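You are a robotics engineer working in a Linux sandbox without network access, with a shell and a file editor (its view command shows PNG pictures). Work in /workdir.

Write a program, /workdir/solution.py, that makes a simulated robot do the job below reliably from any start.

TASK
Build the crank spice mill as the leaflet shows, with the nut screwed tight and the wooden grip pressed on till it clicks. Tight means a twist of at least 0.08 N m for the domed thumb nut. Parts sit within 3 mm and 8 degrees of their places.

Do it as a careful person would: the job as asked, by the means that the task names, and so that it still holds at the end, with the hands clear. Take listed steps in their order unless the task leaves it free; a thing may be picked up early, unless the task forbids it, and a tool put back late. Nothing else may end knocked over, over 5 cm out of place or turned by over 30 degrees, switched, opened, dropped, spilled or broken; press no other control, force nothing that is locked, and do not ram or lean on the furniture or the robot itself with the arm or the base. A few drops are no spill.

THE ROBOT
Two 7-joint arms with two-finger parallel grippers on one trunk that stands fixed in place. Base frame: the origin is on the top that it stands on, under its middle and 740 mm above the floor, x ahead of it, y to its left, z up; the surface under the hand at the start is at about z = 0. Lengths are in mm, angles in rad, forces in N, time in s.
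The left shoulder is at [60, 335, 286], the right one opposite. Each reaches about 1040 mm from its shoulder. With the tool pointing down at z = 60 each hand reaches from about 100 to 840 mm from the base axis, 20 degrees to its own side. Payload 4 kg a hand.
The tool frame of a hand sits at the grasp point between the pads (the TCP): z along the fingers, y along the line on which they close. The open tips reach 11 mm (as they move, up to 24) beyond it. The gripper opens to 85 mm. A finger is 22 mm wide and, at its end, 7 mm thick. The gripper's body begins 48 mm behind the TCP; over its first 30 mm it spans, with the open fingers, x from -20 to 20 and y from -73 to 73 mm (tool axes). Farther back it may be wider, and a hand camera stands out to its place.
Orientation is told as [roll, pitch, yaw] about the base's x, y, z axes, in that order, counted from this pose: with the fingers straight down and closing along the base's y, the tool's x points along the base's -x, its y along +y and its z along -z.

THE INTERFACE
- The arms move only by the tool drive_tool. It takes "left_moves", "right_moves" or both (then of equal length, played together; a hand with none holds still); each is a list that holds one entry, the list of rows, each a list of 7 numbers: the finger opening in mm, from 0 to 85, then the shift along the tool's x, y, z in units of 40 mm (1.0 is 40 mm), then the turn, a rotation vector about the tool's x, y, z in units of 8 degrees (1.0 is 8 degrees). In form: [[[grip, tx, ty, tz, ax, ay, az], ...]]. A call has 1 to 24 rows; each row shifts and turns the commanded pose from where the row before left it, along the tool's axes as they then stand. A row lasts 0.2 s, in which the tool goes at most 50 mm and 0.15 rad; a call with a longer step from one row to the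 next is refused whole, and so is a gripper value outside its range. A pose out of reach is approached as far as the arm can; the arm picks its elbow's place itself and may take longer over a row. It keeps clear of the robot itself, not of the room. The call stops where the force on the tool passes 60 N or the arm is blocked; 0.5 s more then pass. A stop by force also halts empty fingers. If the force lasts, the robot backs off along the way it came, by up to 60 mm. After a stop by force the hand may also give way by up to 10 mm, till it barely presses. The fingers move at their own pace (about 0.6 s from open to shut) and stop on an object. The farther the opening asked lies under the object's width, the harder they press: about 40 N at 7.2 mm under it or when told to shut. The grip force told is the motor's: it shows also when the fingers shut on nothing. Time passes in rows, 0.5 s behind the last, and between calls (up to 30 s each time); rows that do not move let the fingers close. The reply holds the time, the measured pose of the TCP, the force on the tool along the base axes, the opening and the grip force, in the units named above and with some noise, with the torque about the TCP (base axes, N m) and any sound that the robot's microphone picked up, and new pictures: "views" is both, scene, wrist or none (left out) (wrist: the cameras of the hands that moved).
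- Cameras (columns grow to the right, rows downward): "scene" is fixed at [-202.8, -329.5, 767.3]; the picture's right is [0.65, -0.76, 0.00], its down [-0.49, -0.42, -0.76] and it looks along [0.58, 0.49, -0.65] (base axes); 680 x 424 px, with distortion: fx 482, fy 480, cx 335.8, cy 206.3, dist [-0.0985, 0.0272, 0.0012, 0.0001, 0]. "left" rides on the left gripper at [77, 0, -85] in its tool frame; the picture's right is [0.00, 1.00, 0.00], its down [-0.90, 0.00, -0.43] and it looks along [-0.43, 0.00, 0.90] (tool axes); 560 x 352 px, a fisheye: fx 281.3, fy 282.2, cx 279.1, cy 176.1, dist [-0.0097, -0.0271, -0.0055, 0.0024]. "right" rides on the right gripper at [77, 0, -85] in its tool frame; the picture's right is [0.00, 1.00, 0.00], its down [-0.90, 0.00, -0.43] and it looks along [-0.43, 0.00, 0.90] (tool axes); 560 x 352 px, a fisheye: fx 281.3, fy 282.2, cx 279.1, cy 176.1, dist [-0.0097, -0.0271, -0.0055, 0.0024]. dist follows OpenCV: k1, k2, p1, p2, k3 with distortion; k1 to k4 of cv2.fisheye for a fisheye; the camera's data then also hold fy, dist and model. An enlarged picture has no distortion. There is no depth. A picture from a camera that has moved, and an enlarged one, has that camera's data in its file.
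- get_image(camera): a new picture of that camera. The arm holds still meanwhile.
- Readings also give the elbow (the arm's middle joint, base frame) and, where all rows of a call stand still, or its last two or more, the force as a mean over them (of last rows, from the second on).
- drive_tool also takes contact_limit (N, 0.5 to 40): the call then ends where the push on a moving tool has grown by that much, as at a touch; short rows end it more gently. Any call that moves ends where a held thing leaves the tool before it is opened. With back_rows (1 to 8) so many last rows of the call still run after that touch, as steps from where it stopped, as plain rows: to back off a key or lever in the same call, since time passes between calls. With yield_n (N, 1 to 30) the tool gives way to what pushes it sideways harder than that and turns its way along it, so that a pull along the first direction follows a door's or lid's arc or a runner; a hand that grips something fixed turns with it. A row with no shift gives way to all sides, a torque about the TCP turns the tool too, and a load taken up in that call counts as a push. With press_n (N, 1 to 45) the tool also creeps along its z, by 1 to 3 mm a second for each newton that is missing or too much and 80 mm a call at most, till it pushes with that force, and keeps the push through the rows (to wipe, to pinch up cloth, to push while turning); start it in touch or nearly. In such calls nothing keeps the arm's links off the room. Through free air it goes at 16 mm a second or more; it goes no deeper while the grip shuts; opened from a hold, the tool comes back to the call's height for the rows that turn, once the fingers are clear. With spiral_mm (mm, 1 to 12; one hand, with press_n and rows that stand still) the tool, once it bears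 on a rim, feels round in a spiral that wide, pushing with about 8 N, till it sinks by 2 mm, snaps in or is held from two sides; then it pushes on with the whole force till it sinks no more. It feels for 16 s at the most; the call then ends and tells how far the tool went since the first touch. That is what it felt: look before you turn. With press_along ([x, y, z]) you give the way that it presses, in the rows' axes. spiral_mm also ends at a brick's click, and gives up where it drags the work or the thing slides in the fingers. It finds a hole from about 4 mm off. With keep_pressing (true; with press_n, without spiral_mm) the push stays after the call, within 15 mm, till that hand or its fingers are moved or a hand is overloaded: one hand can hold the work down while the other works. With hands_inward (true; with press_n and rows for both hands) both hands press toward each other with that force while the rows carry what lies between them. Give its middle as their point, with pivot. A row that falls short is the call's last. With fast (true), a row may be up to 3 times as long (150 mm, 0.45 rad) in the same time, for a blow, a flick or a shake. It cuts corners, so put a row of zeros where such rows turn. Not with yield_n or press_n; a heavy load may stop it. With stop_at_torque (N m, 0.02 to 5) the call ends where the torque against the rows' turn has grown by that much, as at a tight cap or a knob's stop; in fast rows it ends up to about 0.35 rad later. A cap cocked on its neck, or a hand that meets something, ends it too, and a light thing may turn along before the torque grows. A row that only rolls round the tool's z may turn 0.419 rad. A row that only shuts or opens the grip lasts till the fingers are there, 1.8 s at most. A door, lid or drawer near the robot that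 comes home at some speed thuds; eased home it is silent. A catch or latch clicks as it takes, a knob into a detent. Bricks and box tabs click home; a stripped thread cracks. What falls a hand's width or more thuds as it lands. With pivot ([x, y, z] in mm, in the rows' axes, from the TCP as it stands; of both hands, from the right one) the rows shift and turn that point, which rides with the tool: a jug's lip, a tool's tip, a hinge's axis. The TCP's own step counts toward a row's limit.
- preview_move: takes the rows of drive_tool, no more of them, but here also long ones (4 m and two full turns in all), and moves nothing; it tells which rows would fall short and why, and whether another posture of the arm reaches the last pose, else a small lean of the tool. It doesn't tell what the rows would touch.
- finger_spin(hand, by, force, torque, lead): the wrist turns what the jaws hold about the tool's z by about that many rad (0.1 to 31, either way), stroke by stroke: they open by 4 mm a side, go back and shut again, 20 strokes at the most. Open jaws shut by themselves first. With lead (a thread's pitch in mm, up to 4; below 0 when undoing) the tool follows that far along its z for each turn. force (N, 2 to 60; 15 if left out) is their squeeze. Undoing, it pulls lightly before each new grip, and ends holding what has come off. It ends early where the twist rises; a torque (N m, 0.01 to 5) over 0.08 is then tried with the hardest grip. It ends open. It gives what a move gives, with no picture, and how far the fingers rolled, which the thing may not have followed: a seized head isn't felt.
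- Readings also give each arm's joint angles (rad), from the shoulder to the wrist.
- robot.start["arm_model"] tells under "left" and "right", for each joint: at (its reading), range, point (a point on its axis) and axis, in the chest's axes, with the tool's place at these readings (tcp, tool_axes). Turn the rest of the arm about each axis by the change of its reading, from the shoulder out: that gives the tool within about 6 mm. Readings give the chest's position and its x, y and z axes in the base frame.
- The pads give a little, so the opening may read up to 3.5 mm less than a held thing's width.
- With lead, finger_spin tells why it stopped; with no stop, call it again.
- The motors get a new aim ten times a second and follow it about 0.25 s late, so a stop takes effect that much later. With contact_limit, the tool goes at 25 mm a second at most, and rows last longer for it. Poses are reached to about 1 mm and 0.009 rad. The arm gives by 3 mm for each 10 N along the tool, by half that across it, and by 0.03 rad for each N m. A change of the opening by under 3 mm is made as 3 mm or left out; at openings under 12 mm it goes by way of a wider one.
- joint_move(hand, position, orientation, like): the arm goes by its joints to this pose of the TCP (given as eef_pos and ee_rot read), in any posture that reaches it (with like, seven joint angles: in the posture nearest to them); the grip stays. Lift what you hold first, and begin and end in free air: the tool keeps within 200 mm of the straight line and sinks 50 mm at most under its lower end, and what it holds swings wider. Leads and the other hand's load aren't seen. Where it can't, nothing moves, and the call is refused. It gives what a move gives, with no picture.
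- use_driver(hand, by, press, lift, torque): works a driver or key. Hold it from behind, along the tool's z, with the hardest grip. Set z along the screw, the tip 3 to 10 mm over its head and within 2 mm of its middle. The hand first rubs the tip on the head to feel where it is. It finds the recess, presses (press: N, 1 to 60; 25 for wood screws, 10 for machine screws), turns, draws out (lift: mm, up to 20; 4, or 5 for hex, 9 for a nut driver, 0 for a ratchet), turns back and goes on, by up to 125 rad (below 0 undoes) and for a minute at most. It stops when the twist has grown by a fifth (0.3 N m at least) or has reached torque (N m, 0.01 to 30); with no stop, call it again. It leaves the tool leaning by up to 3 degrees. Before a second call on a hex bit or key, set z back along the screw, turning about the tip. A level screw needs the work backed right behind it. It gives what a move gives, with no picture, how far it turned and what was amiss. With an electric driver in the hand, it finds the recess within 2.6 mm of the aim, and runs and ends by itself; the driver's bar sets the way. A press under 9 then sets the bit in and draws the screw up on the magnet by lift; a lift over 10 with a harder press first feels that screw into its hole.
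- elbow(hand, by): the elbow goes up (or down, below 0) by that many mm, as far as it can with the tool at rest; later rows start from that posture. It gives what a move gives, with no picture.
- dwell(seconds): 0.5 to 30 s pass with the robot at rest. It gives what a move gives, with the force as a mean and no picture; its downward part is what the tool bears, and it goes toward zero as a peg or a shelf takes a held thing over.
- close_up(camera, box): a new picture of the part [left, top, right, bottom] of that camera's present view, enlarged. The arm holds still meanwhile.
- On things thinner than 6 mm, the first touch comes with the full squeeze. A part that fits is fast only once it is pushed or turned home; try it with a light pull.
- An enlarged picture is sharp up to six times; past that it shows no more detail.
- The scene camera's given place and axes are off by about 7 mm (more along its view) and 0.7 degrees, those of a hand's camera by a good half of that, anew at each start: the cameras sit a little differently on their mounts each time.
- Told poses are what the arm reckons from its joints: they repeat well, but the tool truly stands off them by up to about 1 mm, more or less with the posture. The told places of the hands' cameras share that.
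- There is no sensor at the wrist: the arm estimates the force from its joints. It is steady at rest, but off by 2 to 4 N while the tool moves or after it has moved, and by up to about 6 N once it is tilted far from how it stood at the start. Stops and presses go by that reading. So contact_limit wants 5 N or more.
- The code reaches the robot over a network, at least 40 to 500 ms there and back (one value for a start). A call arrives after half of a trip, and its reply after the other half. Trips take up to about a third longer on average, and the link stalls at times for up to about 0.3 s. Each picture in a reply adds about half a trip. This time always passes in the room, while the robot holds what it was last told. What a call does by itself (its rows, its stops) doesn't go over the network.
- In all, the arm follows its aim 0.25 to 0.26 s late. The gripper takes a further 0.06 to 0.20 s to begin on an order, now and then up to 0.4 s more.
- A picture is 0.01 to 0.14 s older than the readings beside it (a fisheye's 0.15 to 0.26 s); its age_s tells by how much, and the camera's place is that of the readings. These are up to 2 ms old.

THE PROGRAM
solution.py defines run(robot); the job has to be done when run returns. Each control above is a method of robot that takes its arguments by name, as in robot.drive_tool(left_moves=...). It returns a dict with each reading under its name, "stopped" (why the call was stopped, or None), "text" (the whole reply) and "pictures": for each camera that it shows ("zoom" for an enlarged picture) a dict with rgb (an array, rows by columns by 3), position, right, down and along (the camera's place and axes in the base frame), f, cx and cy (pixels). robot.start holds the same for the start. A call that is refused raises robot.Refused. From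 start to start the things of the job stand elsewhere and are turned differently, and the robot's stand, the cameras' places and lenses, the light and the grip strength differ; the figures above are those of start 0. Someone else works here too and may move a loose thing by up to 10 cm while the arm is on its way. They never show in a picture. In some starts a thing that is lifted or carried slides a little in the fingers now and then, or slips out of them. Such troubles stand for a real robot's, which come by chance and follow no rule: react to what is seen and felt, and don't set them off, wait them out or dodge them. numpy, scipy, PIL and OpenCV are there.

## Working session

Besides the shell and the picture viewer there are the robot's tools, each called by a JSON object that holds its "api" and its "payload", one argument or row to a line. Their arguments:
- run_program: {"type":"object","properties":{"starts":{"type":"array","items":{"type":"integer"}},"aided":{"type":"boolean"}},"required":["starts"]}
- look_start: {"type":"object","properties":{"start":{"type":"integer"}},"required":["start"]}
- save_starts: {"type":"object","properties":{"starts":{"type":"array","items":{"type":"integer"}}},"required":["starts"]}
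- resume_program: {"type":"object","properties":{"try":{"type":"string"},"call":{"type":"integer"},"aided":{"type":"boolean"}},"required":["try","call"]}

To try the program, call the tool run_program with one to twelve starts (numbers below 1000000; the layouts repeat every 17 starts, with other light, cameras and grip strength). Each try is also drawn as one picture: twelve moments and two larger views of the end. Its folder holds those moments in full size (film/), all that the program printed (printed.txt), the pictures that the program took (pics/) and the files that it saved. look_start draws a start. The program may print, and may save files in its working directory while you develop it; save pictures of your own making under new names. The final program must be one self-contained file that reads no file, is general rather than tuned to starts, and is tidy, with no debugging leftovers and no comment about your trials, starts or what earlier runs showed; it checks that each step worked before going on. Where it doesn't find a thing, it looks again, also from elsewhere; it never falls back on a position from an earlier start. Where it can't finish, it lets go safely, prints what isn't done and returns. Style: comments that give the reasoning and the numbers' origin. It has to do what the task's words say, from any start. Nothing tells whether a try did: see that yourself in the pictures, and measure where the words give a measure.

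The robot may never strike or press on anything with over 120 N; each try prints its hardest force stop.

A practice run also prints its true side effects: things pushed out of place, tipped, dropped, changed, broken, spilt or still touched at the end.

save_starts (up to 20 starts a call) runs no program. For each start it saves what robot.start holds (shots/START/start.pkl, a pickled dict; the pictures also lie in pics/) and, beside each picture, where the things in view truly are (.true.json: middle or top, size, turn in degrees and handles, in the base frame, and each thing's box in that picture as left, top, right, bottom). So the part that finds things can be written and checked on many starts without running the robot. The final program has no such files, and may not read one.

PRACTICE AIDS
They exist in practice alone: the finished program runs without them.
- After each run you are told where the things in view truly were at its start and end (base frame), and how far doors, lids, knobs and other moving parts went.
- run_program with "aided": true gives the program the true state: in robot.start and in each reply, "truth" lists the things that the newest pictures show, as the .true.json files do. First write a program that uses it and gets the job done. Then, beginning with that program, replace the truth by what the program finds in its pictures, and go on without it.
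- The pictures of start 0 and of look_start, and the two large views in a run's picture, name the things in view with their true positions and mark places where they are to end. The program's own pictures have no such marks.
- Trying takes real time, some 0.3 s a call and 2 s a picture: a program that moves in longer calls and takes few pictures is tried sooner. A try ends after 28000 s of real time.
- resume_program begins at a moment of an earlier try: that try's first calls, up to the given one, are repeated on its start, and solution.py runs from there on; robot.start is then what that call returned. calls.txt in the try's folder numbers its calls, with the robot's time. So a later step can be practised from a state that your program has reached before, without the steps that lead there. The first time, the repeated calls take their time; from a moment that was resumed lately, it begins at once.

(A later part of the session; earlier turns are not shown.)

```bash
cd /workdir; sed -n 1,400p dev/p9d_builder.py
```

```text
# ======================================================================================
# Building the mill
# ======================================================================================

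# The height of each part's foot on the mill, from the parts' sizes. The nut and the grip
# rest that high before they are driven home.
SEATS = {"ring burr": 68.0, "spindle": 51.0, "hopper": 86.0, "cover": 130.0, "collar": 156.0,
         "setting ring": 168.0, "crank": 178.0, "nut": 192.3, "grip": 185.3}
# The height from which each part is let down: 4 mm over the first thing that it meets.
TIP_HEIGHT = SEATS["spindle"] + SPINDLE_TOP
ENTRIES = dict.fromkeys(SEATS, TIP_HEIGHT + 4) | {"ring burr": 90.0, "spindle": 103.0, "grip": 206.0}
TIGHT_NUT = 187.0  # the height of the nut's foot on the crank
DRAWER_HOME = pose(None, [0, -50, 12])  # in the body's frame
LYING_FLAT = 25.0  # how far out the drawer still lies flat; at 43 mm it tips
PLINTH_REACH = 88.0  # from the body's axis to a corner of its plinth
FACING = -np.pi / 2  # the body's yaw with its mouth toward the robot
THREAD_PITCH = 0.8  # of M5
NUT_TORQUE = 0.15  # N m; about twice what counts as tight
TRIES = 5  # for each step


def drawer_way(side):
    """The drawer's poses on its way in, in the body's frame. Its play of 1 mm to either side
    is no more than the error of measurement. So it comes down askew over the plinth, puts one
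    corner in well clear of the mouth's side, leans on that side (the light body gives way),
    straightens, and goes in as far as the fingers beside it allow."""
    corner = ((36, -58, 25, 0.15), (36, -56, 13.5, 0.15), (36, -43, 13.5, 0.15),
              (40.5, -43, 13.5, 0.15), (41, -43, 13.5, 0), (40.5, -7, 13.5, 0))
    return [pose(about_z(side * askew), [side * x, y, z]) @ pose(None, [-side * 39, -86, 0])
            for x, y, z, askew in corner]


class Builder(Handler):
    """The leaflet's steps."""

    @property
    def body(self):
        return self.places["body"]

    # ---------------------------------------------------------------- the body

    def stand_body(self):
        """Stand the body with its mouth toward the robot, where the drawer has room."""
        self.locate("body")
        sides = sorted((self.body @ pose(about_z(yaw)) for yaw in circle(4)),
                       key=lambda frame: -frame[0, 1])
        # The side that faces the leaflet can't be seen; it is the one if no other is.
        self.places["body"] = next((side for side in sides[:3] if self.shows_mouth(side)), sides[3])
        self.site, in_the_way = self.choose_site()
        for name in in_the_way:
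            self.set_down(self.pick(name, for_use=False))
        if self.site is not self.body:
            self.slide_body()
            self.locate("body")
            if not self.shows_mouth(self.body):
                raise Trouble("the body's mouth doesn't face the robot")
            distance, angle = gap(self.body, self.site)
            if distance > 8 or angle > 0.1:
                raise Trouble("the body didn't get to its site")

    def choose_site(self):
        """Where to build, and the loose things that lie in the way there. Both hands work
        best about 400 mm ahead of the robot."""
        clouds = {name: carry(frame, SHAPES[name].cloud) for name, frame in self.places.items()
                  if name != "body"} | {"mast": MAST}
        loose = self.loose()

        def weigh(site, turning):
            rooms = {name: self.clearance([RUN_UP], site, cloud) for name, cloud in clouds.items()}
            for name, cloud in clouds.items() if turning else ():
                low = cloud[cloud[:, 2] < 90, :2] - site[:2, 3]
                rooms[name] = min(rooms[name], np.linalg.norm(low, axis=1).min() - PLINTH_REACH)
            in_the_way = [name for name in loose if rooms[name] < 3]
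            room = min(room for name, room in rooms.items() if name not in in_the_way)
            return tightness(room - 3) + len(in_the_way), site, in_the_way

        x, y = self.body[:2, 3]
        if 365 < x < 450 and abs(wrap(heading(self.body[:3, 0]) - FACING)) < 0.35:
            cost, site, in_the_way = weigh(self.body, False)
            if cost < 1:
                return site, in_the_way
        best = np.inf, None, None
        options = itertools.product(range(330, 451, 10), y + np.arange(-80, 81, 8), (0, -0.2, 0.2))
        for cost, place, askew in sorted(
                (np.hypot(ahead - x, aside - y) / 250 + abs(ahead - 400) / 80 + abs(askew),
                 (ahead, aside, 0), askew) for ahead, aside, askew in options):
            if cost < best[0]:
                extra, site, in_the_way = weigh(pose(about_z(FACING + askew), place), True)
                best = min(best, (cost + extra, site, in_the_way), key=cost_of)
        if best[1] is None:
            raise Trouble("there is no room to build")
        return best[1:]

    def slide_body(self):
        """Take the body by its top, slide it to its site and turn it there."""
        start, middle, best = self.body, self.site[:3, 3], (np.inf, None)
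        short = wrap(heading(self.site[:3, 0]) - heading(start[:3, 0]))
        for arm, spin in itertools.product(self.rig.arms, (short, short - np.sign(short) * 2 * np.pi)):
            obstacles = self.obstacles(arm, ["body"])
            way = [start] + [pose(about_z(angle) @ start[:3, :3], middle)
                             for angle in np.linspace(0, spin, int(abs(spin) / 0.15) + 2)]
            for grasp in grasps("body"):
                tools = [frame @ grasp.tool for frame in way]
                cost = max(map(arm.strain, tools)) + 0.15 * abs(spin)
                if cost < best[0]:
                    cost += tightness(min(self.clearance(gripper(54), tool, obstacles)
                                          for tool in tools) - 5)
                    best = min(best, (cost, (arm, grasp, way)), key=cost_of)
        if best[1] is None:
            raise Trouble("no hand can turn the body")
        arm, grasp, way = best[1]
        self.grasp("body", arm, grasp, 54)
        try:
            arm.go(*(frame @ inverse(arm.load.hold) for frame in way[1:]), step=8, turn_step=0.08, rest=2)
        finally:
            self.release(arm)

    # ---------------------------------------------------------------- the hands' roles

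    @property
    def driver(self):
        """The arm that drives the nut: the right one, on whose side the small parts lie, as far
        as it works at ease over the mill. That is up to 565 mm from its shoulder."""
        near = np.hypot(*(self.site[:3, 3] - self.rig.right.shoulder)[:2]) < 565
        return self.rig.right if near else self.rig.left

    @property
    def helper(self):
        return self.rig.other(self.driver)

    def sideways(self, bearing, radius, height, roll=0.0):
        """A level hand that points at the mill's axis; unrolled, its camera is on top."""
        return pose(downward(bearing + np.pi, -np.pi / 2) @ about_z(roll),
                    self.body[:3, 3] + radius * level(bearing) + height * UP)

    def crank_bearing(self):
        """Where the crank has to point for the helping hand to get at it."""
        helper = self.helper
        side = np.sign(helper.shoulder[1]) * np.pi / 2

        def cost(bearing):
            fork = max(helper.strain(self.sideways(bearing, radius, 177)) for radius in (88, 150))
            pliers = min(helper.strain(self.sideways(bearing, 89, 196, roll))
                         for roll in (-np.pi / 2, np.pi / 2))
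            return max(fork, pliers) + 0.3 * abs(bearing - side)
        return min(side + np.arange(-0.3, 0.31, 0.1), key=cost)

    def seating(self, arm, name, hold, width):
        if name == "drawer":
            ways = [[self.body @ stop for stop in drawer_way(side)] for side in (-1, 1)]
        else:
            if name == "nut" and (arm is not self.driver or tilt(hold) < np.pi - 0.06):
                return np.inf, None
            if name == "crank" and abs(hold[1, 1]) < np.cos(0.09):  # held by its pin, or askew
                return np.inf, None
            place = carry(self.places["crank"], PIN) if name == "grip" else self.body[:3, 3]
            ways = [[pose(about_z(yaw), [*place[:2], height])
                     for height in (ENTRIES[name] + 6, SEATS[name])] for yaw in circle(24)]
            if name == "crank":  # the square may stand at any turn; it is turned on afterwards
                ways = [[pose(about_z(self.crank_bearing() + aside), place + height * UP)
                         for aside, height in ((-0.8, ENTRIES[name]), (0.8, ENTRIES[name]), (0, SEATS[name]))]]
        obstacles, best = self.obstacles(arm, [name]), (np.inf, None)
        blocks = gripper(min(WIDE_OPEN, width + 11))
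        options = []
        for way in ways:
            tools = [frame @ inverse(hold) for frame in way]
            options.append((max(map(arm.strain, tools)), abs(arm.posture(tools[0])[0][6]), tools, way))
        for strain, roll, tools, way in sorted(options, key=lambda option: option[:2]):
            cost = strain + 0.05 * roll
            if strain < STRAIN_LIMIT and cost < best[0]:
                cost += tightness(min(self.clearance(blocks, tool, obstacles) for tool in tools))
                best = min(best, (cost, way), key=cost_of)
        return best

    # ---------------------------------------------------------------- the drawer

    def slide_drawer_in(self):
        if "drawer" not in self.built:
            self.enter_drawer()
        out = self.sight_drawer()
        if out > 1.0:
            self.push_drawer(out)
            out = self.sight_drawer()
            if out > 1.5:
                raise Trouble(f"the drawer still stands out by {out:.1f} mm")

    def enter_drawer(self):
        arm = self.fetch("drawer")
        load = arm.load
        way = self.seating(arm, "drawer", load.hold, load.width)[1]
        self.travel(arm, way[0] @ inverse(load.hold))
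        # The body is too light for a catch to be felt, so look again at the last moment.
        for _ in range(2):
            load.check()
            before = way[1] @ inverse(load.hold)
            arm.go(before, step=5, rest=1)
        arm.settle(before)
        stops = [arm.aim @ inverse(before) @ stop @ inverse(load.hold) for stop in way[2:]]
        if arm.drive(*np.repeat(stops, 3, axis=0), step=3, turn_step=0.03, contact_limit=TOUCH + 3):
            self.still_held(arm)
            arm.go(shifted(arm.aim, (before - arm.aim)[:3, 3]), step=5)
            raise Trouble("the drawer catches on the body's mouth")
        self.lower(arm, 1.0)
        self.release(arm)
        self.built.append("drawer")

    def sight_drawer(self):
        """Measure how far the drawer stands out of the body. Half in, it may have tipped over
        the plinth's edge as far as its play allows."""
        self.locate("body")
        self.site = self.body
        front = carry(self.body, [0, -80, 32])
        view = self.look(None, front, 75, 200, heading(self.body[:3, 1]), 0.4)
        starts = [self.body @ pose(turn([droop, 0, 0]), [0, -62, 12]) @ pose(None, [0, 12 - out, 0])
                  for out in range(0, 67, 6) for droop in (0, 0.12)[:1 + (out > 30)]]
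        found = max((fit(SHAPES["drawer"], start, [view], SLIDE + SWIVEL, 3.0,
                         [(SHAPES["body"], self.body)], self.body[:3, :3], (2, 20, 0, 0, 0, 0.03))
                     for start in starts), key=share_of)
        if found.share < SIGHTED:
            self.built.remove("drawer")
            raise Trouble("the drawer doesn't show in the body")
        self.places["drawer"] = found.frame
        return -carry(inverse(self.body @ DRAWER_HOME), found.frame[:3, 3])[1]

    def at_knob(self, yaw, middle, farther):
        """The tool's pose with the pads so much farther out than the middle of the drawer's
        knob, which is told in the frame of the drawer at home."""
        place = middle + [0, -farther, tip_reach(0) - 9]
        return self.body @ DRAWER_HOME @ pose(downward(yaw), place)

    def push_drawer(self, out):
        """Push on the knob's end with the side of the shut fingers: a drawer that is held
        binds, and takes the body along. The body is too light to be felt, so the push goes by
        measure, 1.5 mm past home."""
        def pusher(yaw, out):
            return self.at_knob(yaw, KNOB_MIDDLE, 5 + PAD + out)

        def cost(option):
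            arm, yaw = option
            obstacles = self.obstacles(arm, ["drawer"])
            return max(arm.effort(tool) + tightness(self.clearance(gripper(32), tool, obstacles))
                       for tool in (pusher(yaw, out), pusher(yaw, 0)))

        arm, yaw = min(itertools.product(self.rig.arms, (-np.pi / 2, np.pi / 2)), key=cost)
        if out > LYING_FLAT + 6:
            self.level_drawer(arm, yaw)
            arm.go(pusher(yaw, LYING_FLAT + 10), step=8, rest=1)
            arm.jaws(0)
        else:
            self.travel(arm, pusher(yaw, out + 10), 0)
        if not arm.drive(pusher(yaw, -1.5), step=3, contact_limit=TOUCH + 4, rest=2):
            arm.settle(pusher(yaw, -1.5), within=0.4)
        arm.go(pusher(yaw, 14), step=8)

    def level_drawer(self, arm, yaw):
        """A drawer that hangs over the plinth's edge jams when it is pushed. Lift it by its
        knob, and bring it in till it lies flat. The pads reach 5 mm farther out than the knob's
        middle, for the palm to clear the body's top."""
        start = carry(inverse(self.body @ DRAWER_HOME) @ self.places["drawer"], KNOB_MIDDLE)
        over, there, lifted, end = (self.at_knob(yaw, middle, 5) for middle in (
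            start + 40 * UP, start, KNOB_MIDDLE + [0, start[1] - KNOB_MIDDLE[1] + 1, 1.5],
            KNOB_MIDDLE + [0, -LYING_FLAT, 1]))
        self.travel(arm, over, 32)
        if arm.drive(there, step=4, contact_limit=TOUCH + 2, rest=1):
            raise Trouble("the fingers met something on their way down to the drawer's knob")
        arm.settle(there, within=0.5)
        arm.jaws(KNOB_WIDTH - 8)
        try:
            if not -3.5 < arm.width - KNOB_WIDTH < 2.5:
                raise Trouble(f"the jaws shut to {arm.width:.1f} mm on the drawer's knob")
            arm.drive(lifted, lifted, end, step=3, contact_limit=TOUCH + 6, rest=2)
        finally:
            arm.jaws(32)

    # ---------------------------------------------------------------- the stack

    def screens(self, arm, *without):
        """What may hide some of the mill from a hand's camera, as (shape, frame)."""
        parts = [(SHAPES[name], self.places[name]) for name in self.built if name not in without]
        return parts + [(arm.load.shape, arm.load.frame)] if arm.load else parts

    def sight_body(self, arm):
        """Measure the body with the camera that has just measured the held part."""
        view = arm.zoom(carry(self.body, square(54, 40, 86).corners))
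        found = fit(SHAPES["body"], self.body, [view], SLIDE + SWIVEL, 2.0, self.screens(arm),
                    sway=(2, 2, 2, 0.03, 0.03, 0.03))
        if found.share < 0.7 * SIGHTED:
            raise Trouble("the body doesn't show where it stood")
        self.note("body", found.frame)

    def sight_entry(self, arm, seat):
        """Measure what the held part has to go onto. Returns the part's pose over that."""
        name = arm.load.name
        if name in ("ring burr", "spindle", "hopper"):
            self.sight_body(arm)
            place = self.body[:3, 3]
        elif name == "grip":
            view = arm.zoom(ball(carry(self.places["crank"], PIN - 10 * UP), 25))
            found = fit(CRANK_END, self.places["crank"], [view], SLIDE, 2.5, self.screens(arm, "crank"))
            if found.share < SIGHTED:
                raise Trouble("the crank's pin doesn't show where it should")
            place = carry(found.frame, PIN)
        else:
            view = arm.zoom(ball(carry(self.places["spindle"], 134 * UP), 22))
            tip = fit_tip(self.places["spindle"], view, self.screens(arm, "spindle")).frame
            self.places["spindle"], place = tip, tip[:3, 3]
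            if name == "crank":
                yaw = heading(seat[:3, 0])
                seat = pose(about_z(yaw + wrap(heading(tip[:3, 0]) - yaw, np.pi / 2)))
        return pose(seat[:3, :3], [*place[:2], ENTRIES[name]])

    def sink(self, arm, height, step, slack):
        """Lower the held part to a height, give or take the slack. If it catches above that,
        lift it off again."""
        load = arm.load
        for _ in range(3):  # the force reading's wander can pass for a touch, but not each time
            self.lower(arm, load.frame[2, 3] - height + slack - 1.5, step)
            if load.frame[2, 3] < height + slack:
                return
        short = load.frame[2, 3] - SEATS[load.name]
        arm.go(shifted(arm.aim, (ENTRIES[load.name] + 6 - load.frame[2, 3]) * UP), step=8)
        raise Trouble(f"the {load.name} catches {short:.1f} mm over its seat")

    def put_on(self, name):
        """Bring a part to its seat. Returns the arm, which still holds it."""
        arm = self.fetch(name)
        load = arm.load
        seat = self.seating(arm, name, load.hold, load.width)[1][-1]
        # First wait beyond the place, so that the camera sees that past the part.
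        over = pose(seat[:3, :3], [*seat[:2, 3], ENTRIES[name] + 6]) @ inverse(load.hold)
        beyond = {"crank": 16, "hopper": 0, "spindle": 25}.get(name, load.shape.high[0] + 6)
        aside = [-beyond, 0, 0]
        if name == "crank" and load.hold[0, 0] > 0:  # its arm lies between its eye and the camera
            aside = [load.hold[0, 3] - 25, 20, 0]
        self.travel(arm, shifted(over, about_z(heading(over[:3, 0])) @ aside))
        load.check()
        entry = self.sight_entry(arm, seat)
        arm.go(shifted(entry, 6 * UP) @ inverse(load.hold), entry @ inverse(load.hold), step=15, rest=1)
        arm.settle(entry @ inverse(load.hold))
        # The stops on the way, with the step down to each: the hand is set right again
        # wherever a close fit begins.
        axis = pose(entry[:3, :3], self.body[:3, 3])
        stops = {"spindle": [(entry, 64, 3)], "hopper": [(entry, 101, 5)],
                 "cover": [(entry, 178, 1.5), (axis, 139, 3)], "collar": [(entry, 176, 1.5)],
                 "setting ring": [(entry, 176, 1.5)], "crank": [(entry, 190, 1.5)]}.get(name, [])
        for under, height, step in stops:
            self.sink(arm, height, step, 1.5)
            arm.settle(upright(under, height) @ inverse(load.hold))
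        # Nothing that a part could catch on lies less than 6 mm over its seat.
        self.sink(arm, SEATS[name], 0.8 if name == "crank" else 1.2, 3.5)
        if name == "crank":
            self.turn_on_axis(arm, wrap(heading(seat[:3, 0]) - heading(entry[:3, 0])), 1.0)
        return arm

    def turn_on_axis(self, arm, spin, lift=0.0):
        """Turn a held part that sits on the spindle, with that in the middle of its play."""
        held = arm.load.frame
        start = upright(pose(held[:3, :3], self.body[:3, 3]), held[2, 3] + lift)
        way = [start @ pose(about_z(angle)) @ inverse(arm.load.hold)
               for angle in np.linspace(0, spin, int(abs(spin) / 0.1) + 2)]
        arm.go(*way, rest=2)
        arm.settle(way[-1], within=0.5)

    def stack(self, name):
        """Put a part on the mill and let go of it."""
        arm = self.put_on(name)
        self.release(arm)
        self.places[name] = pose(about_z(heading(self.places[name][:3, 0])),
                                 self.body[:3, 3] + SEATS[name] * UP)
        self.built.append(name)

    # ---------------------------------------------------------------- nut and grip

    def sight_crank(self, arm):
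        """Measure where the crank points and how it hangs. Returns its bearing."""
        crank = self.places["crank"]
        middle = carry(crank, [40, 0, 8])
        views = [self.look(arm, middle, 65, 165, arm.easy_yaw(middle) + roll, 0.45) for roll in (-0.7, 0.7)]
        starts = [pose(about_z(heading(crank[:3, 0]) + swing) @ turn([0, droop, 0]), crank[:3, 3])
                  for swing in (0, -0.1, 0.1) for droop in (0.02, 0.15)]
        found = max((fit(SHAPES["crank"], start, views, range(6), 3.0, self.screens(arm, "crank"),
                         sway=(3, 3, 3, 0.1, 0.1, 0.2)) for start in starts), key=share_of)
        if found.share < SIGHTED:
            raise Trouble("the crank doesn't show on the spindle")
        if "grip" in self.built:
            self.places["grip"] = found.frame @ inverse(crank) @ self.places["grip"]
        self.places["crank"] = found.frame
        return heading(found.frame[:3, 0])

    def screw_nut_on(self):
        """One hand turns the nut, while the other's open fingers keep the crank from turning."""
        driver, helper = self.driver, self.helper
        bearing = self.sight_crank(driver)
        if "nut" in self.built:
            self.take_nut(driver, 0.0)
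        else:
            self.put_on("nut")
            self.built.append("nut")
        self.places["nut"], driver.load, driver.needed = driver.load.frame, None, True
```

```bash
cd /workdir; sed -n 401,540p dev/p9d_builder.py; cat dev/p8_bench.py; cat dev/dbg.py
```

```text
        fork, away = (self.sideways(bearing, radius, 177) for radius in (88, 150))
        try:
            self.travel(helper, away, 40)
            helper.go(fork, step=10, rest=1)
            helper.settle(fork, within=0.5)
            helper.jaws(17)
            tight = self.tighten(driver)
        finally:
            driver.jaws(PINCHES["nut"][0] + 11)
        driver.go(shifted(driver.aim, 35 * UP), step=10)
        driver.needed = False
        helper.jaws(40)
        helper.go(away, step=10)
        if not tight:
            raise Trouble("the nut turns without getting tight")
        self.places["nut"] = pose(None, self.body[:3, 3] + TIGHT_NUT * UP)
        self.sight_crank(driver)

    def tighten(self, arm):
        """Spin the nut down. True once it has stood the torque twice running."""
        rolled, stops = 0.0, 0
        while stops < 2 and rolled < 70:  # 5.3 mm of thread take about 42 rad
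            reply = self.rig.call("finger_spin", hand=arm.side, by=1.0 if stops else 12.0,
                                  force=15, torque=NUT_TORQUE, lead=THREAD_PITCH)
            rolled += max(1.0, reply["fingers rolled"])
            stops = stops + 1 if "torque" in (reply["stopped"] or "") else 0
            arm.aim, arm.opening = arm.pose, arm.width
            on_axis = [*self.body[:2, 3], arm.aim[2, 3]]
            arm.settle(pose(downward(heading(-arm.aim[:3, 0])), on_axis), within=0.5)
        return stops == 2

    def take_nut(self, arm, spin):
        """Grip the nut on the spindle from above, with room in the wrist for a turn."""
        width, height = PINCHES["nut"]
        self.places["nut"] = pose(None, self.places["nut"][:3, 3])
        yaw = arm.easy_yaw(self.body[:3, 3]) - spin / 2
        self.grasp("nut", arm, pinch(height * UP, yaw, 0.0, width), width + 15)

    def press_grip_on(self):
        """Set the grip on the pin. Pressing on it would bend the crank and tip the mill, so
        the helping hand then squeezes grip and crank together, like pliers."""
        if "grip" not in self.built:
            self.rig.snapped = False
            self.release(self.put_on("grip"))
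            self.built.append("grip")
        helper = self.helper
        bearing = heading(self.places["grip"][:3, 3] - self.body[:3, 3])
        middle = self.places["grip"][2, 3] + (33 - 7) / 2  # from the crank's underside to the grip's top
        roll = min((-np.pi / 2, np.pi / 2),
                   key=lambda roll: helper.strain(self.sideways(bearing, 89, middle, roll)))
        upright, away, pliers = (self.sideways(bearing, radius, middle, angle)
                                 for radius, angle in ((150, 0), (150, roll), (89, roll)))
        self.travel(helper, upright, 66)
        helper.go(away, rest=1)
        helper.settle(away, within=0.6)
        met = helper.drive(helper.aim @ inverse(away) @ pliers, step=5, contact_limit=TOUCH + 2, rest=1)
        if not met:
            helper.settle(pliers, within=0.6)
            helper.jaws(0)
            helper.drive(helper.aim, rest=5)
            helper.jaws(66)
        helper.go(away, step=10)
        helper.go(upright)
        if not self.rig.snapped:
            raise Trouble("the grip didn't click")

    def point_crank(self):
        """Turn the crank by the nut, the way that tightens it, to where the leaflet shows it,
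        and set the spindle in the middle of its play."""
        arm = self.driver
        spin = wrap(heading(self.body[:3, 0]) - self.sight_crank(arm) + np.pi - 0.3) - np.pi + 0.3
        self.take_nut(arm, spin)
        held = arm.load.frame
        self.turn_on_axis(arm, spin)
        for name in ("crank", "grip"):
            self.places[name] = arm.load.frame @ inverse(held) @ self.places[name]
        self.release(arm)
        off = wrap(self.sight_crank(arm) - heading(self.body[:3, 0]))
        if abs(off) > 0.06:
            raise Trouble(f"the crank points {np.degrees(off):.0f} degrees aside")

    # ---------------------------------------------------------------- the whole job

    def attempt(self, step):
        """Try a step till it works. True if it did."""
        self.tried.clear()
        for count in range(TRIES):
            try:
                if count:
                    self.recover()
                for arm in self.rig.arms:  # a hold that has failed twice is given up
                    if count == 2 and arm.load and arm.load.name != "spindle":
                        self.set_down(arm)
                step()
                return True
            except Trouble as trouble:
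                print(f"trouble: {trouble}")
        return False

    def build(self):
        """Returns the steps that aren't done."""
        steps = {"look over the bench": self.survey, "stand the body ready": self.stand_body,
                 "slide the drawer in": self.slide_drawer_in}
        for name in list(SEATS)[:-2]:
            steps[f"put the {name} on"] = functools.partial(self.stack, name)
        steps |= {"screw the nut tight": self.screw_nut_on, "press the grip on": self.press_grip_on,
                  "point the crank": self.point_crank}
        undone = list(steps)
        while undone and self.attempt(steps[undone[0]]):
            print(f"done: {undone.pop(0)}")
        return undone

    def let_go(self, arm):
        """Set down what a hand holds: on a free place, or else on whatever lies under it."""
        if arm.load and not self.attempt(lambda: arm.load and self.set_down(arm)) and arm.load:
            self.lower(arm, arm.load.frame[2, 3])
            self.release(arm)

    def finish(self, complete):
        """Leave the hands empty and clear of the work."""
        if not complete:
            self.attempt(self.recover)
            for arm in self.rig.arms:
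                self.attempt(functools.partial(self.let_go, arm))
        for arm in self.parks:
            self.attempt(functools.partial(self.park, arm))


def run(robot):
    builder = Builder(robot)
    undone = builder.build()
    builder.finish(complete=not undone)
    print("not done: " + "; ".join(undone) if undone else "the mill is built")
# ======================================================================================
# What is known of the bench
# ======================================================================================

ASKEW = 0.1  # the tilt from which a thing no longer counts as standing
LYING = 0.9  # and that from which it lies on its side


def lowest(shape, frame):
    return carry(frame, shape.cloud)[:, 2].min()


def best_views(views, point, count=4):
    """The views that look down on a point most steeply."""
    def merit(view):
        pixel = view.project(point)
        clear = sample(clear_pixels(view), pixel[None, None])[0, 0] * view.shows(pixel)
        return clear * unit(view.camera[:3, 3] - point)[2]
    return [view for view in sorted(views, key=merit, reverse=True)[:count] if merit(view) > 0.3]


def colours_fit(name, frame, views):
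    """Whether most of what the views show at that place has the thing's colour."""
    if name not in HUES:
        return True
    points = carry(frame, SHAPES[name].top)
    if tilt(frame) > LYING:
        points = carry(frame, SHAPES[name].cloud)
        points = points[points[:, 2] >= np.percentile(points[:, 2], 75)]
    _, green, blue = np.vstack([sample(tones(view), view.project(points)[None])[0]
                                for view in views]).T
    (least, most), (darkest, lightest) = HUES[name], SHADES.get(name, (0, 6))
    return np.mean((least < green - blue) & (green - blue < most)
                   & (darkest < green) & (green < lightest)) > 0.55


def stances(name):
    """The ways in which a thing may lie on the bench."""
    if name == "crank":  # flat, across something, or with either end up on a rim
        return [pose(turn([0, pitch, 0]), height * UP)
                for height, pitch in ((2, 0), (13, 0), (2, -0.3), (18, 0.25))]
    if name in FURNITURE:  # half a turn on from here, these face the robot
        return [pose(about_z(np.pi))]
    return [pose(None, 0 * UP if name == "body" else 3 * UP)]


def toppled_stances(name):
    """The ways in which a thing may lie after a fall, beside those."""
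    turns = [(0, TOPPLED[name], 0)] if name in TOPPLED else []
    turns += [(-1.7, 0, 0), (1.7, 0, 0)] * (name == "crank")
    frames = [pose(turn(vector)) for vector in turns]
    return [shifted(frame, (3 - lowest(SHAPES[name], frame)) * UP) for frame in frames]


def readings(name, frame):
    """The poses that a rough sighting of a thing could also stand for."""
    def about(point, *turns):
        return [frame @ pose(rotation, point) @ pose(None, np.negative(point))
                for rotation in turns]

    if name == "crank":  # it may lie on a rim, on a rest or on another part
        return about([38, 0, 3], *(about_z(end) @ turn([0, pitch, 0]) @ turn([roll, 0, 0])
                                   for end in (0, np.pi) for roll, pitch in
                                   ((0, 0), (0, 0.3), (0, -0.3), (0.7, 0), (-0.7, 0))))
    if name == "leaflet":  # its long level edges tell little of where it ends
        return [frame @ pose(None, [aside, 0, 0]) for aside in range(-210, 211, 15)]
    if name == "drawer":
        return [frame, *about([0, 36, 0], about_z(np.pi)), *about([0, 42, 0], about_z(np.pi))]
    return [frame]


class Bench:
    """Where the things stand, as last seen."""

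    def __init__(self):
        self.places = {}
        self.upset = set()  # the things that may have fallen or been knocked over

    def floor(self, point):
        """The height of what a thing would stand on there."""
        for name in self.places.keys() & TRAYS:
            if np.all(np.abs(carry(inverse(self.places[name]), point)[:2]) < SHAPES[name].high[:2]):
                return TRAY_FLOOR
        return 0.0

    def neighbours(self, name, frame):
        """The things that may hide some of this one, as (shape, frame): the higher they stand
        over it, the farther off they may be."""
        found = []
        for other in self.places.keys() - {name, *FURNITURE}:
            apart = (carry(self.places[other], SHAPES[other].middle)
                     - carry(frame, SHAPES[name].middle))
            if np.hypot(*apart[:2]) - 0.7 * apart[2] < SHAPES[name].reach + SHAPES[other].reach:
                found.append((SHAPES[other], self.places[other]))
        return found

    def landing(self, name, frame):
        """The pose in which a thing that falls straight down from this one first strikes."""
        while True:
            points = carry(frame, SHAPES[name].cloud)
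            if points[:, 2].min() < self.floor(points.mean(axis=0)) + 1 or any(
                    shape.holds(carry(inverse(place), points), 1.2).any()
                    for shape, place in self.neighbours(name, frame)):
                return frame
            frame = shifted(frame, -UP)

    def tumbles(self, name, frame):
        """The poses in which a thing that has fallen may have come to rest about there:
        upright, leaning on a rim or on another part, or on its side."""
        shape = SHAPES[name]
        over = carry(frame, shape.middle) + 12 * UP
        leans = [(0, 1), (0.22, 6), (TOPPLED.get(name, 0.5), 12)]
        turns = [turn(lean * level(bearing)) @ upright(frame, 0)[:3, :3]
                 for lean, count in leans for bearing in circle(count)]
        starts = [pose(axes, over - axes @ shape.middle) for axes in turns]
        return [self.landing(name, shifted(start, max(0, -lowest(shape, start)) * UP))
                for start in starts]

    def ruled_out(self, name, frame):
        """Whether a thing with this pose would lie within another or off the bench, or be one
        of the drawings on the leaflet. That stands right behind the body and faces the robot."""
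        if name == "leaflet":
            behind, aside, _ = frame[:3, 3] - self.places["body"][:3, 3]
            return behind < 80 or abs(aside) > 70 or frame[0, 1] < np.cos(0.2)
        if name in TRAYS:
            rim = carry(frame, SHAPES[name].cloud[::20])
            return np.mean([self.floor(point) > 0 for point in rim]) > 0.1
        points = carry(frame, SHAPES[name].top)
        if "leaflet" in self.places:
            aside, behind, _ = carry(inverse(self.places["leaflet"]), points.mean(axis=0))
            if abs(aside) > 540 or behind > (15 if abs(aside) < SHAPES["leaflet"].high[0] else 80):
                return True
        return any(np.mean(shape.holds(carry(inverse(place), points))) > 0.15
                   for shape, place in self.neighbours(name, frame))

    def measure(self, name, frames, views, doubt):
        """The best fit of a thing that lies on the bench, from any of these poses."""
        shape, others = SHAPES[name], self.neighbours(name, frames[0])
        free, fits = SLIDE + SWIVEL * (name in PERIODS or name in self.upset), []
        for start in frames:
            if name == "crank":
                free = range(6)
            elif name not in FURNITURE and tilt(start) < ASKEW and start[2, 3] < 10:
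                # It stands on the floor; the spindle's socket holds it 1 mm over that.
                start = upright(start, self.floor(carry(start, shape.middle)) + (name == "spindle"))
            fits.append(fit(shape, start, views, free, doubt, others))
        return max(fits, key=share_of)

    def measure_fallen(self, name, frame, views):
        """The same for a thing that may lie in any way. The first round finds its middle, and
        the second its attitude."""
        for doubt in (4.0, 2.0):
            found = self.measure(name, [frame, *self.tumbles(name, frame)], views, doubt)
            frame = found.frame
        freer = fit(SHAPES[name], frame, views, range(6), 2.0, self.neighbours(name, frame))
        if freer.share > found.share + 0.06:  # with more freedoms any shape fits a little better
            found = freer
        if name not in PERIODS:  # a turned part is told with its y level
            axes = about_z(heading(found.frame[:3, 2])) @ turn([0, tilt(found.frame), 0])
            found.frame = pose(axes, found.frame[:3, 3])
        return found

    def sightings(self, name, chart):
        """Fits of a thing to the four likeliest places on a chart, the best first."""
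        shape, found = SHAPES[name], []
        guesses = list(chart.guesses(shape, stances(name), PERIODS.get(name, 0)))
        if name in self.upset and toppled_stances(name):
            guesses += chart.guesses(shape, toppled_stances(name), 2 * np.pi)
        for score, frame in sorted(guesses, key=lambda guess: -guess[0]):
            views = best_views(chart.views, carry(frame, shape.middle))
            starts = [start for start in readings(name, frame) if not self.ruled_out(name, start)]
            if views and starts and colours_fit(name, frame, views):
                sighting = self.measure(name, starts, views, 4.0)
                if not self.ruled_out(name, sighting.frame):
                    found.append((score + sighting.share, sighting))
            if len(found) == 4:
                break
        return [sighting for _, sighting in sorted(found, key=lambda entry: -entry[0])]


# ---- development hooks (not part of the final file)
import pickle, traceback, time as _time, base64
np.set_printoptions(suppress=True, precision=2, linewidth=200)
RESUME = None
#RESUME#
_S = dict(calls=0, views=[], fits={}, tag='', b=None, t0=_time.time())
_NAMES = {id(s): n for n, s in SHAPES.items()} | {id(TIP): 'TIP', id(CRANK_END): 'CRANK_END'}
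def desc(F): return f"{np.round(F[:3,3],1)}{np.round(np.degrees(Rotation.from_matrix(F[:3,:3]).as_euler('xyz')),1)}"
_print = print; _LOG = open('log.txt', 'w')
def log(*a): _print(f"[{_S['calls']} v{len(_S['views'])} {_S['b'].rig.reading['time']:.0f}s]", *a, file=_LOG, flush=True)
def print(*a):
    log(*a)
    if a[0].startswith(('trouble', 'looking for')): _rec(_S['b'])
    if not a[0].startswith('done'): _print(a[0][:110])
def hook(cls, name, after=None, before=None):
    old = getattr(cls, name)
    def new(self, *a, **k):
        tag = _S['tag']; _S['tag'] = name
        if before: before(self, *a, **k)
        try: r = old(self, *a, **k)
        finally: _S['tag'] = tag
        if after: after(r, self, *a, **k)
        return r
    setattr(cls, name, new)
_call = Rig.call
def call(self, control, **k):
    r = _call(self, control, **k)
    if 'heard' in r['text']: log('HEARD', [l for l in r['text'].splitlines() if 'heard' in l])
    if r['stopped'] and 'changed by as much' not in r['stopped']: log('STOP', control, r['stopped'][:200])
    if control == 'finger_spin': a = getattr(self, k['hand']); log('spin', r['fingers rolled'], desc(a.pose), a.width, r[k['hand'] + '_wrist_torque'])
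    return r
Rig.call = call
_vinit = View.__init__
def vinit(self, picture, arm=None):
    _vinit(self, picture, arm); self.call = _S['calls']; self.tag = _S['tag']
View.__init__ = vinit
def _keep(v):
    v.no = len(_S['views'])
    _S['views'].append(dict(tag=v.tag, call=v.call, png=cv2.imencode('.png', v.rgb, [cv2.IMWRITE_PNG_COMPRESSION, 1])[1].tobytes(), focal=v.focal, centre=v.centre, lens=v.lens, dist=v.dist, told=v.told,
                            side=v.arm.side if v.arm else None, tool=v.tool, opening=v.opening, mount=v.arm.mount.copy() if v.arm else None, places=dict(_S['b'].places)))
    return v
for _n in ('snap', 'zoom'):
    def _mk(old): return lambda self, *a: (lambda v: v if hasattr(v, 'no') else _keep(v))(old(self, *a))
    setattr(Arm, _n, _mk(getattr(Arm, _n)))
_fit = fit
def fit(shape, frame, views, free, doubt=2.0, others=(), *a, **k):
    f = _fit(shape, frame, views, free, doubt, others, *a, **k); _S['last'] = f
    for v in views:
        if hasattr(v, 'no') and v.lens is None and f.share >= _S['fits'].get(v.no, dict(share=-1))['share']:
            _S['fits'][v.no] = dict(share=f.share, shares=f.shares, name=_NAMES.get(id(shape)), start=frame, frame=f.frame, others=[(_NAMES.get(id(s)), p) for s, p in others])
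    return f
def best(): f = _S['fits'].get(len(_S['views']) - 1); return f"{np.round(f['shares'],2)} {desc(f['frame'])}" if f else ''
_LONG = {'body': 'mill body', 'drawer': 'grounds drawer', 'spindle': 'burr spindle', 'hopper': 'brass hopper', 'cover': 'hopper cover', 'collar': 'spacer collar', 'crank': 'crank arm', 'nut': 'domed thumb nut', 'grip': 'crank grip'}
def T(name, F=None):
    t = _S.get('truth', {}).get(_LONG.get(name, name))
    if not t: return ''
    F = _S['b'].places.get(name) if F is None else F
    return f" TRUE d{np.round(np.array(t['centre']) - carry(F, SHAPES[name].middle), 1)} yaw {t['yaw']:.0f} tilt {t['tilt']}" if F is not None else f" TRUE {t['centre']}"
def J(a): return np.round(a.read('joint angles') * a.mirror, 1)
hook(Finder, 'survey', lambda r, s: [log('  ', n, desc(F)) for n, F in s.places.items()] + [log('mount', a.side, desc(inverse(NOMINAL_MOUNT) @ a.mount)) for a in s.rig.arms])
hook(Finder, 'inspect', lambda r, s, name, frame, *a: log('inspect', _S['views'][-1]['side'], name, r, best(), T(name, _S['fits'].get(len(_S['views']) - 1, dict(frame=frame))['frame'])))
hook(Finder, 'overlook'); hook(Finder, 'seek', before=lambda s, n, near=None: log('seek', n))
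hook(Finder, 'shows_mouth', lambda r, s, f: log('mouth', r, desc(f)))
hook(Builder, 'choose_site', lambda r, s: log('site', desc(r[0]), r[1]))
hook(Handler, 'grasp', lambda r, s, name, arm, g, o: log('held', name, 'w', arm.width, best(), 'J', J(arm), T(name, arm.load.frame)), lambda s, name, arm, g, o: log('grasp', name, arm.side, 'cost', round(g.cost, 2), desc(s.places[name] @ g.tool), 'open', o, 'strain', round(arm.strain(s.places[name] @ g.tool), 2)))
def _pre(s): _S['hold'] = s.hold
hook(Load, 'check', lambda r, s: log('check', s.name, np.round(_S['fits'][len(_S['views']) - 1]['share'], 2), 'SLID ' + desc(inverse(s.taken) @ s.hold) if s.hold is not s.taken else '', T(s.name, s.frame)), _pre)
hook(Handler, 'lower', lambda r, s, arm, *a, **k: log('lower', r, desc(arm.load.frame), 'F', arm.read('force')))
hook(Handler, 'release', before=lambda s, arm: log('release', arm.load.name, desc(arm.load.frame), 'J', J(arm)))
hook(Builder, 'sight_entry', lambda r, s, *a: log('entry', best(), T('crank' if a[0].load.name == 'grip' else 'spindle' if 'spindle' in s.built and a[0].load.name != 'hopper' else 'body')))
hook(Builder, 'sight_body'); hook(Builder, 'sight_crank', lambda r, s, *a: log('crank', best(), T('crank'), T('nut'), T('grip')))
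hook(Builder, 'sight_drawer', lambda r, s: log('drawer', r, best(), T('drawer')))
hook(Arm, 'jaws', lambda r, s, o: o == 0 and _S['tag'] == 'press_grip_on' and log('pliers', s.width, s.read('force'), desc(s.pose)))
hook(Builder, 'press_grip_on')
def _rec(s):
    log('   at', ' < '.join(f'{f.name}' for f in traceback.extract_tb(__import__('sys').exc_info()[2])[::-1] if f.name != 'new'), [(a.side, desc(a.pose), a.width) for a in s.rig.arms])
    for a in s.rig.arms:
        if a.load: log('   load', a.load.name, desc(a.load.frame), T(a.load.name, a.load.frame))
hook(Bench, 'landing', lambda r, s, n, f: log('landing', n, desc(r), T(n, r)))
hook(Arm, 'swing', lambda r, s, g: log('swung', s.side, J(s)))
def _arr(s, goal, stopped):
    d, a = gap(s.pose, goal)
    if stopped or d > 8 or a > .06: log('SHORT', s.side, J(s), 'model', np.round(s.posture(s.pose)[0], 1), 'goal', desc(goal), np.round(s.posture(goal)[0], 1), ' | '.join(l for l in s.rig.reading['text'].splitlines() if not l.startswith(('left_', 'right_', 'chest')))[:500])
hook(Arm, 'arrived', before=_arr)
def _snap(s, step):
    k = _S['step'] = _S.get('step', -1) + 1
    log('STEP', k, f"real {_time.time() - _S['t0']:.0f}s")
    if not any(a.load for a in s.rig.arms):
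        pickle.dump(dict(step=k, call=_S['calls'], places=s.places, built=s.built, site=getattr(s, 'site', None), middle=s.middle, arms={a.side: dict(mount=a.mount, aim=a.aim, opening=a.opening, park=s.parks.get(a)) for a in s.rig.arms}), open(f'state{k}.pkl', 'wb'))
hook(Builder, 'attempt', before=_snap)
DROPS = 0
#DROPS#
_go = Arm.go
def go(self, *goals, **k):
    load = self.load
    if load and load.name in _S['drops'] and any(f.name in ('put_on', 'enter_drawer') for f in traceback.extract_stack()[-5:]) and traceback.extract_stack()[-2].name == 'cross':
        rows = self.rows_to(list(goals), 35., .13); rng = _S['rng']
        if len(rows) > 4:
            _S['drops'].remove(load.name); n = int(rng.integers(2, min(len(rows), 24) + 1)); rows = rows[:n]
            for row, _ in rows[-2:]: row[0] = min(85., load.width + 14)
            self.rig.call('drive_tool', **{self.side + '_moves': [[r for r, _ in rows]]}); self.aim = rows[-1][1]; self.jaws(0)
            log('DROPPED', load.name, desc(load.frame), T(load.name, load.frame))
            raise Trouble('dropped on purpose')
    return _go(self, *goals, **k)
Arm.go = go
_round = Finder.seek_round
def seek_round(self, name, spot):
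    _S['rounds'] = _S.get('rounds', 0) + 1
    if DROPS and _S['rounds'] > 5: raise KeyboardInterrupt
    log('round', name, spot, T(name)); r = _round(self, name, spot)
    if r: _S['rounds'] = 0
    return r
Finder.seek_round = seek_round
_init = Builder.__init__
def init(self, robot):
    if RESUME:
        robot.start['arm_model'] = {s: dict(point=[[60, 335 * k, 0]], axis=[[0, 0, -k]]) for s, k in (('left', 1), ('right', -1))}
        robot.start['pictures'] = {s: robot.get_image(camera=s)['pictures'][s] for s in ('left', 'right')}
    _init(self, robot); _S['b'] = self
    _S['rng'] = np.random.default_rng(int(robot.start['pictures']['left']['rgb'].sum()))
    _S['drops'] = list(DROPS) if isinstance(DROPS, list) else list(_S['rng'].permutation(['drawer', *SEATS])[:DROPS])
    if DROPS: log('drops', _S['drops'])
    if RESUME:
        st = pickle.loads(base64.b64decode(RESUME)); _S['calls'] = st['call'] + 2; _S['skip'] = st['step']
        self.places.update(st['places']); self.built = st['built']; self.site = st['site']; self.middle = st['middle']
        for a in self.rig.arms:
            d = st['arms'][a.side]; a.mount, a.aim, a.opening = d['mount'], d['aim'], d['opening']; self.parks[a] = d['park']
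        old = self.attempt
        def attempt(step):
            if _S['skip'] > 0: _S['skip'] -= 1; _S['step'] = _S.get('step', -1) + 1; return True
            return old(step)
        self.attempt = attempt
Builder.__init__ = init
class Proxy:
    def __init__(s, r): s.r = r; s.start = r.start; s.Refused = r.Refused
    def __getattr__(s, n):
        def f(**k):
            _S['calls'] += 1; r = getattr(s.r, n)(**k)
            if r.get('truth'): _S['truth'] = {t['name']: t for t in (r['truth']['things'] if isinstance(r['truth'], dict) else r['truth'])}
            return r
        return f
_run = run
def run(robot):
    try: _run(Proxy(robot))
    except KeyboardInterrupt: _print('gave up seeking')
    except Exception: traceback.print_exc(file=__import__('sys').stdout)
    finally: pickle.dump(_S['views'], open('D.pkl', 'wb')); pickle.dump(_S['fits'], open('F.pkl', 'wb'))
```

```bash
cd /workdir; cat /tmp/k4.py; echo ------; cat /tmp/k5.py; echo -----; cat dev/kin.py; cp -r dev dev_030
```

```text
"""dry run with toppled parts"""
src=open('/workdir/dev/kin.py').read().replace("if __name__=='__main__':","if 0:")
exec(src)
def lower(s,arm,by,step=2.5):
    z=arm.load.frame[2,3]; n=arm.load.name; near=np.hypot(*(arm.load.frame-s.body)[:2,3])<(90 if n=='grip' else 10)
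    floor=SEATS[n] if n in SEATS and near else 12 if n=='drawer' and by<2 else s.bench.floor(arm.load.frame[:3,3])+z-lowest(arm.load.shape,arm.load.frame)
    arm.drive(shifted(arm.aim,-min(by,z-floor)*UP)); return True
Handler.lower=lower
Bench.measure_fallen=lambda s,n,f,v: Fit(f,[.7]*3,[100]*3)
def fit(shape,frame,views,*a,**k): return Fit(frame,[.7]*max(3,len(views)),[100]*max(3,len(views)))
for s in map(int,sys.argv[1:]):
    rng=np.random.default_rng(s)
    def change(T,b):
        old=b.fetch
        def fetch(name):
            if name in TOPPLED and name not in b.bench.upset:
                b.bench.upset.add(name); b.places.pop(name)
                for _ in range(1000):
                    spot=np.array([rng.uniform(200,520),b.body[1,3]+rng.uniform(-250,250),0]); st=toppled_stances(name)[0]
                    F=pose(about_z(rng.uniform(0,6.3)),spot+(b.bench.floor(spot)-3)*UP)@shifted(st,carry(st,SHAPES[name].middle)*[-1,-1,0])
                    if b.clearance([SHAPES[name].box],F,b.obstacles(b.rig.left))>3 and not b.bench.ruled_out(name,F): break
                b.places[name]=F; W['picks'].append(f"|{spot[:2].round()}h{np.degrees(heading(F[:3,2])):.0f}")
            return old(name)
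        b.fetch=fetch
    dry(s,change)
------
"""one toppled part in a late state: layout name x y heading"""
src=open('/tmp/k4.py').read().split('for s in map(int')[0]
exec(src)
import copy
def setup(s,name):
    W.clear(); W.update(T=world(s),msg=[],picks=[]); r=Fake(pickle.load(open(f'/workdir/shots/{s}/start.pkl','rb'))); b=r.b=Builder(r)
    b.places.update(W['T']); b.middle=b.body[1,3]; b.leave_start()
    b.site=b.places['body']=pose(about_z(FACING),[400,b.middle,0]); b.places['drawer']=b.body@DRAWER_HOME; b.built=['drawer']
    for n in SEATS:
        if n==name: break
        b.places[n]=pose(about_z(b.crank_bearing()),b.body[:3,3]+SEATS[n]*UP); b.built.append(n)
    b.bench.upset.add(name); b.places.pop(name); return b,r
def lay(b,name,x,y,h):
    spot=np.array([x,y,0.]); st=toppled_stances(name)[0]
    return pose(about_z(np.radians(h)),spot+(b.bench.floor(spot)-3)*UP)@shifted(st,carry(st,SHAPES[name].middle)*[-1,-1,0])
_fw=Mover.find_way
def find_way(s,arm,goal,blocks):
    try: way=_fw(s,arm,goal,blocks)
    except Trouble: _print('  NOWAY',arm.side,desc(arm.aim),'->',desc(goal),arm.read('joint angles').round(1),arm.posture(goal)[0].round(1)); raise
    m=max(map(arm.strain,way))
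    if VERB or m>1: _print('  way',arm.side,desc(goal),arm.posture(goal)[0].round(1),'strain',round(arm.strain(goal),2),round(m,2),len(way),arm.load and arm.load.name)
    return way
Mover.find_way=find_way
VERB=1
if __name__=='__main__' and len(sys.argv)>5:
    s=int(sys.argv[1]); name=sys.argv[2]; b,r=setup(s,name); _print('body',b.body[:3,3])
    b.places[name]=lay(b,name,*map(float,sys.argv[3:6]))
    try: b.put_on(name)
    except Trouble as t: _print('TROUBLE',t)
    _print(W['picks'],r.worst)
-----
"""kinematic dry run: python3 dev/kin.py layout... ; vision is replaced by the truth"""
exec(open('/workdir/dev/off.py').read())
from layouts import truths
import re, traceback, warnings; warnings.simplefilter("ignore")
W={}
class Refused(Exception): pass
class Fake:
    Refused=Refused
    def __init__(s,st):
        s.start=st; s.r={k:v for k,v in st.items() if k!='pictures'}; s.r['text']=''; s.t=0; s.n=0; s.worst=(0,''); s.stop={'left':0,'right':0}; s.notes=[]
    def put(s,side,F,first=False):
        a=getattr(s.b.rig,side); q,stretch=a.posture(F)
        old=np.array(s.r[side+'_joint angles'])*a.mirror
        if not first: q[6]=old[6]+wrap(q[6]-old[6])
        s.r[side+'_eef_pos']=F[:3,3].tolist(); s.r[side+'_ee_rot']=Rotation.from_matrix(F[:3,:3]@FINGERS_DOWN).as_euler('xyz').tolist(); s.r[side+'_joint angles']=(q*a.mirror).tolist()
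        if s.swung>=2:
            st=max(a.strain(F),(abs(q[6])-2.1)/.7)
            if st>s.worst[0]: s.worst=(round(float(st),2),side,W.get('step'),F[:3,3].round().tolist(),q.round(1).tolist(),round(stretch))
    swung=0
    def reply(s,**k): s.n+=1; return dict(s.r,stopped=None,time=s.t,pictures={})|k
    def drive_tool(s,**k):
        for side in('left','right'):
            if side+'_moves' in k:
                F=pose(Rotation.from_euler('xyz',s.r[side+'_ee_rot']).as_matrix()@FINGERS_DOWN,s.r[side+'_eef_pos'])
                for row in k[side+'_moves'][0]:
                    F=F@pose(turn(np.array(row[4:])*ROW_RAD),np.array(row[1:4])*ROW_MM); s.put(side,F); s.t+=.2
                    s.r[side+'_grip_width']=max(row[0],s.stop[side]) if row[0]<s.r[side+'_grip_width']+.01 else row[0]
                    if row[0]>s.stop[side]+3: pass
        s.t+=.9
        return s.reply(text='heard: snap')
    def joint_move(s,hand,position,orientation,like):
        s.put(hand,pose(Rotation.from_euler('xyz',orientation).as_matrix()@FINGERS_DOWN,position),True); s.swung+=1; return s.reply()
    def elbow(s,**k): return s.reply()
    def finger_spin(s,hand,**k): s.r[hand+'_grip_width']=31; return s.reply(stopped='torque',**{'fingers rolled':3})
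class V:
    def __init__(s,arm): s.arm=arm; s.tool=arm.pose
Arm.snap=lambda s:V(s); Arm.zoom=lambda s,p:V(s)
def fit(shape,frame,views,*a,**k): return Fit(frame,[.7]*max(3,len(views)),[100]*max(3,len(views)))
colours_fit=lambda *a:True
class Chart:
    def __init__(s,*a): pass
Bench.sightings=lambda s,n,c:[Fit(W['T'][n],[.7],[1])]
Finder.first_sight=lambda s:W['T']['body']
_sm=Finder.shows_mouth
def shows_mouth(s,frame):
    middle=carry(frame,[0,-50,30]); s.look(None,middle,60,190,heading(frame[:3,1]),0.7)
    return abs(wrap(heading(frame[:3,0])-heading((s.body if hasattr(s,'site') else W['T']['body'])[:3,0])))<.5
Finder.shows_mouth=shows_mouth
_g=Handler.grasp
def grasp(s,name,arm,g,o):
    s.rig.robot.stop[arm.side]=g.width; _g(s,name,arm,g,o); s.rig.robot.stop[arm.side]=g.width
    tool=arm.pose; W['picks'].append(f"{name[:4]}:{arm.side[0]}"+(f"{np.arccos(-tool[2,2].clip(-1,1)):.1f}" if tool[2,2]>-.94 else ''))
Handler.grasp=grasp
_r=Handler.release
def release(s,arm): s.rig.robot.stop[arm.side]=0; _r(s,arm)
Handler.release=release
def lower(s,arm,by,step=2.5):
    z=arm.load.frame[2,3]; n=arm.load.name; near=np.hypot(*(arm.load.frame-s.body)[:2,3])<(90 if n=='grip' else 10)
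    floor=SEATS[n] if n in SEATS and near else 12 if n=='drawer' and by<2 else s.bench.floor(arm.load.frame[:3,3])
    arm.drive(shifted(arm.aim,-min(by,z-floor)*UP)); return True
Handler.lower=lower
_sd=Builder.sight_drawer
def sight_drawer(s):
    F=s.places['drawer']; _sd(s); s.places['drawer']=s.body@DRAWER_HOME if W.get('pushed') else F
    return 0 if W.get('pushed') else 43
Builder.sight_drawer=sight_drawer
_pd=Builder.push_drawer; _ld=Builder.level_drawer
def level_drawer(s,*a):
    s.rig.robot.stop={'left':KNOB_WIDTH,'right':KNOB_WIDTH}; _ld(s,*a); s.rig.robot.stop={'left':0,'right':0}
def push_drawer(s,out): _pd(s,out); W['pushed']=1
Builder.push_drawer=push_drawer; Builder.level_drawer=level_drawer
_at=Builder.attempt
def attempt(s,step): W['step']=getattr(step,'__name__',None) or str(step.args[0])[:12]; return _at(s,step)
Builder.attempt=attempt
_print=print
def print(*a):
    if not a[0].startswith('done'): W['msg'].append(f"{W['step']}: {a[0][:70]} @"+'<'.join(f.name for f in traceback.extract_tb(sys.exc_info()[2])[::-1][:4]))
def world(s):
    T=truths(s); P={}
    for n,k in NAMES.items():
        if k not in T: continue
        t=T[k]; F=true_frame(n,t)
        if n=='leaflet': F=pose(about_z(-np.pi/2),[t['centre'][0]-68,t['centre'][1],0])
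        elif n in TRAYS or n=='body': F[2,3]=0
        elif n!='crank': F[2,3]=max(0,F[2,3])
        P[n]=F
    for d in sorted(glob.glob('/workdir/runs/02[7-9]_start*')):
        if int(d.split('start')[-1])%17==s:
            for l in open(d+'/log.txt'):
                if re.search(r'\]    crank \[',l):
                    br=re.findall(r'\[([^\]]*)\]',l); nums=lambda s: np.array([float(x) for x in re.findall(r'-?\d+\.?\d*', s)])
                    F=pose(Rotation.from_euler('xyz',np.radians(nums(br[2]))).as_matrix(), nums(br[1]))
                    if 'crank' not in P or np.linalg.norm(carry(F,SHAPES['crank'].middle)-T['crank arm']['centre'])<8: P['crank']=F
    return P
def dry(s,change=None):
    W.clear(); W.update(T=world(s),msg=[],picks=[]); r=Fake(pickle.load(open(f'/workdir/shots/{s}/start.pkl','rb'))); b=r.b=Builder(r); t0=time.time()
    if change: change(W['T'],b)
    undone=b.build(); b.finish(not undone)
    _print(s,'OK' if not undone else 'UNDONE '+undone[0],f'{time.time()-t0:.0f}s calls {r.n} t {r.t:.0f}','worst',r.worst,'\n    ',' '.join(W['picks']),*['\n     ! '+m for m in dict.fromkeys(W['msg'])],flush=True)
if __name__=='__main__':
    for s in sys.argv[1:]: dry(int(s))
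```

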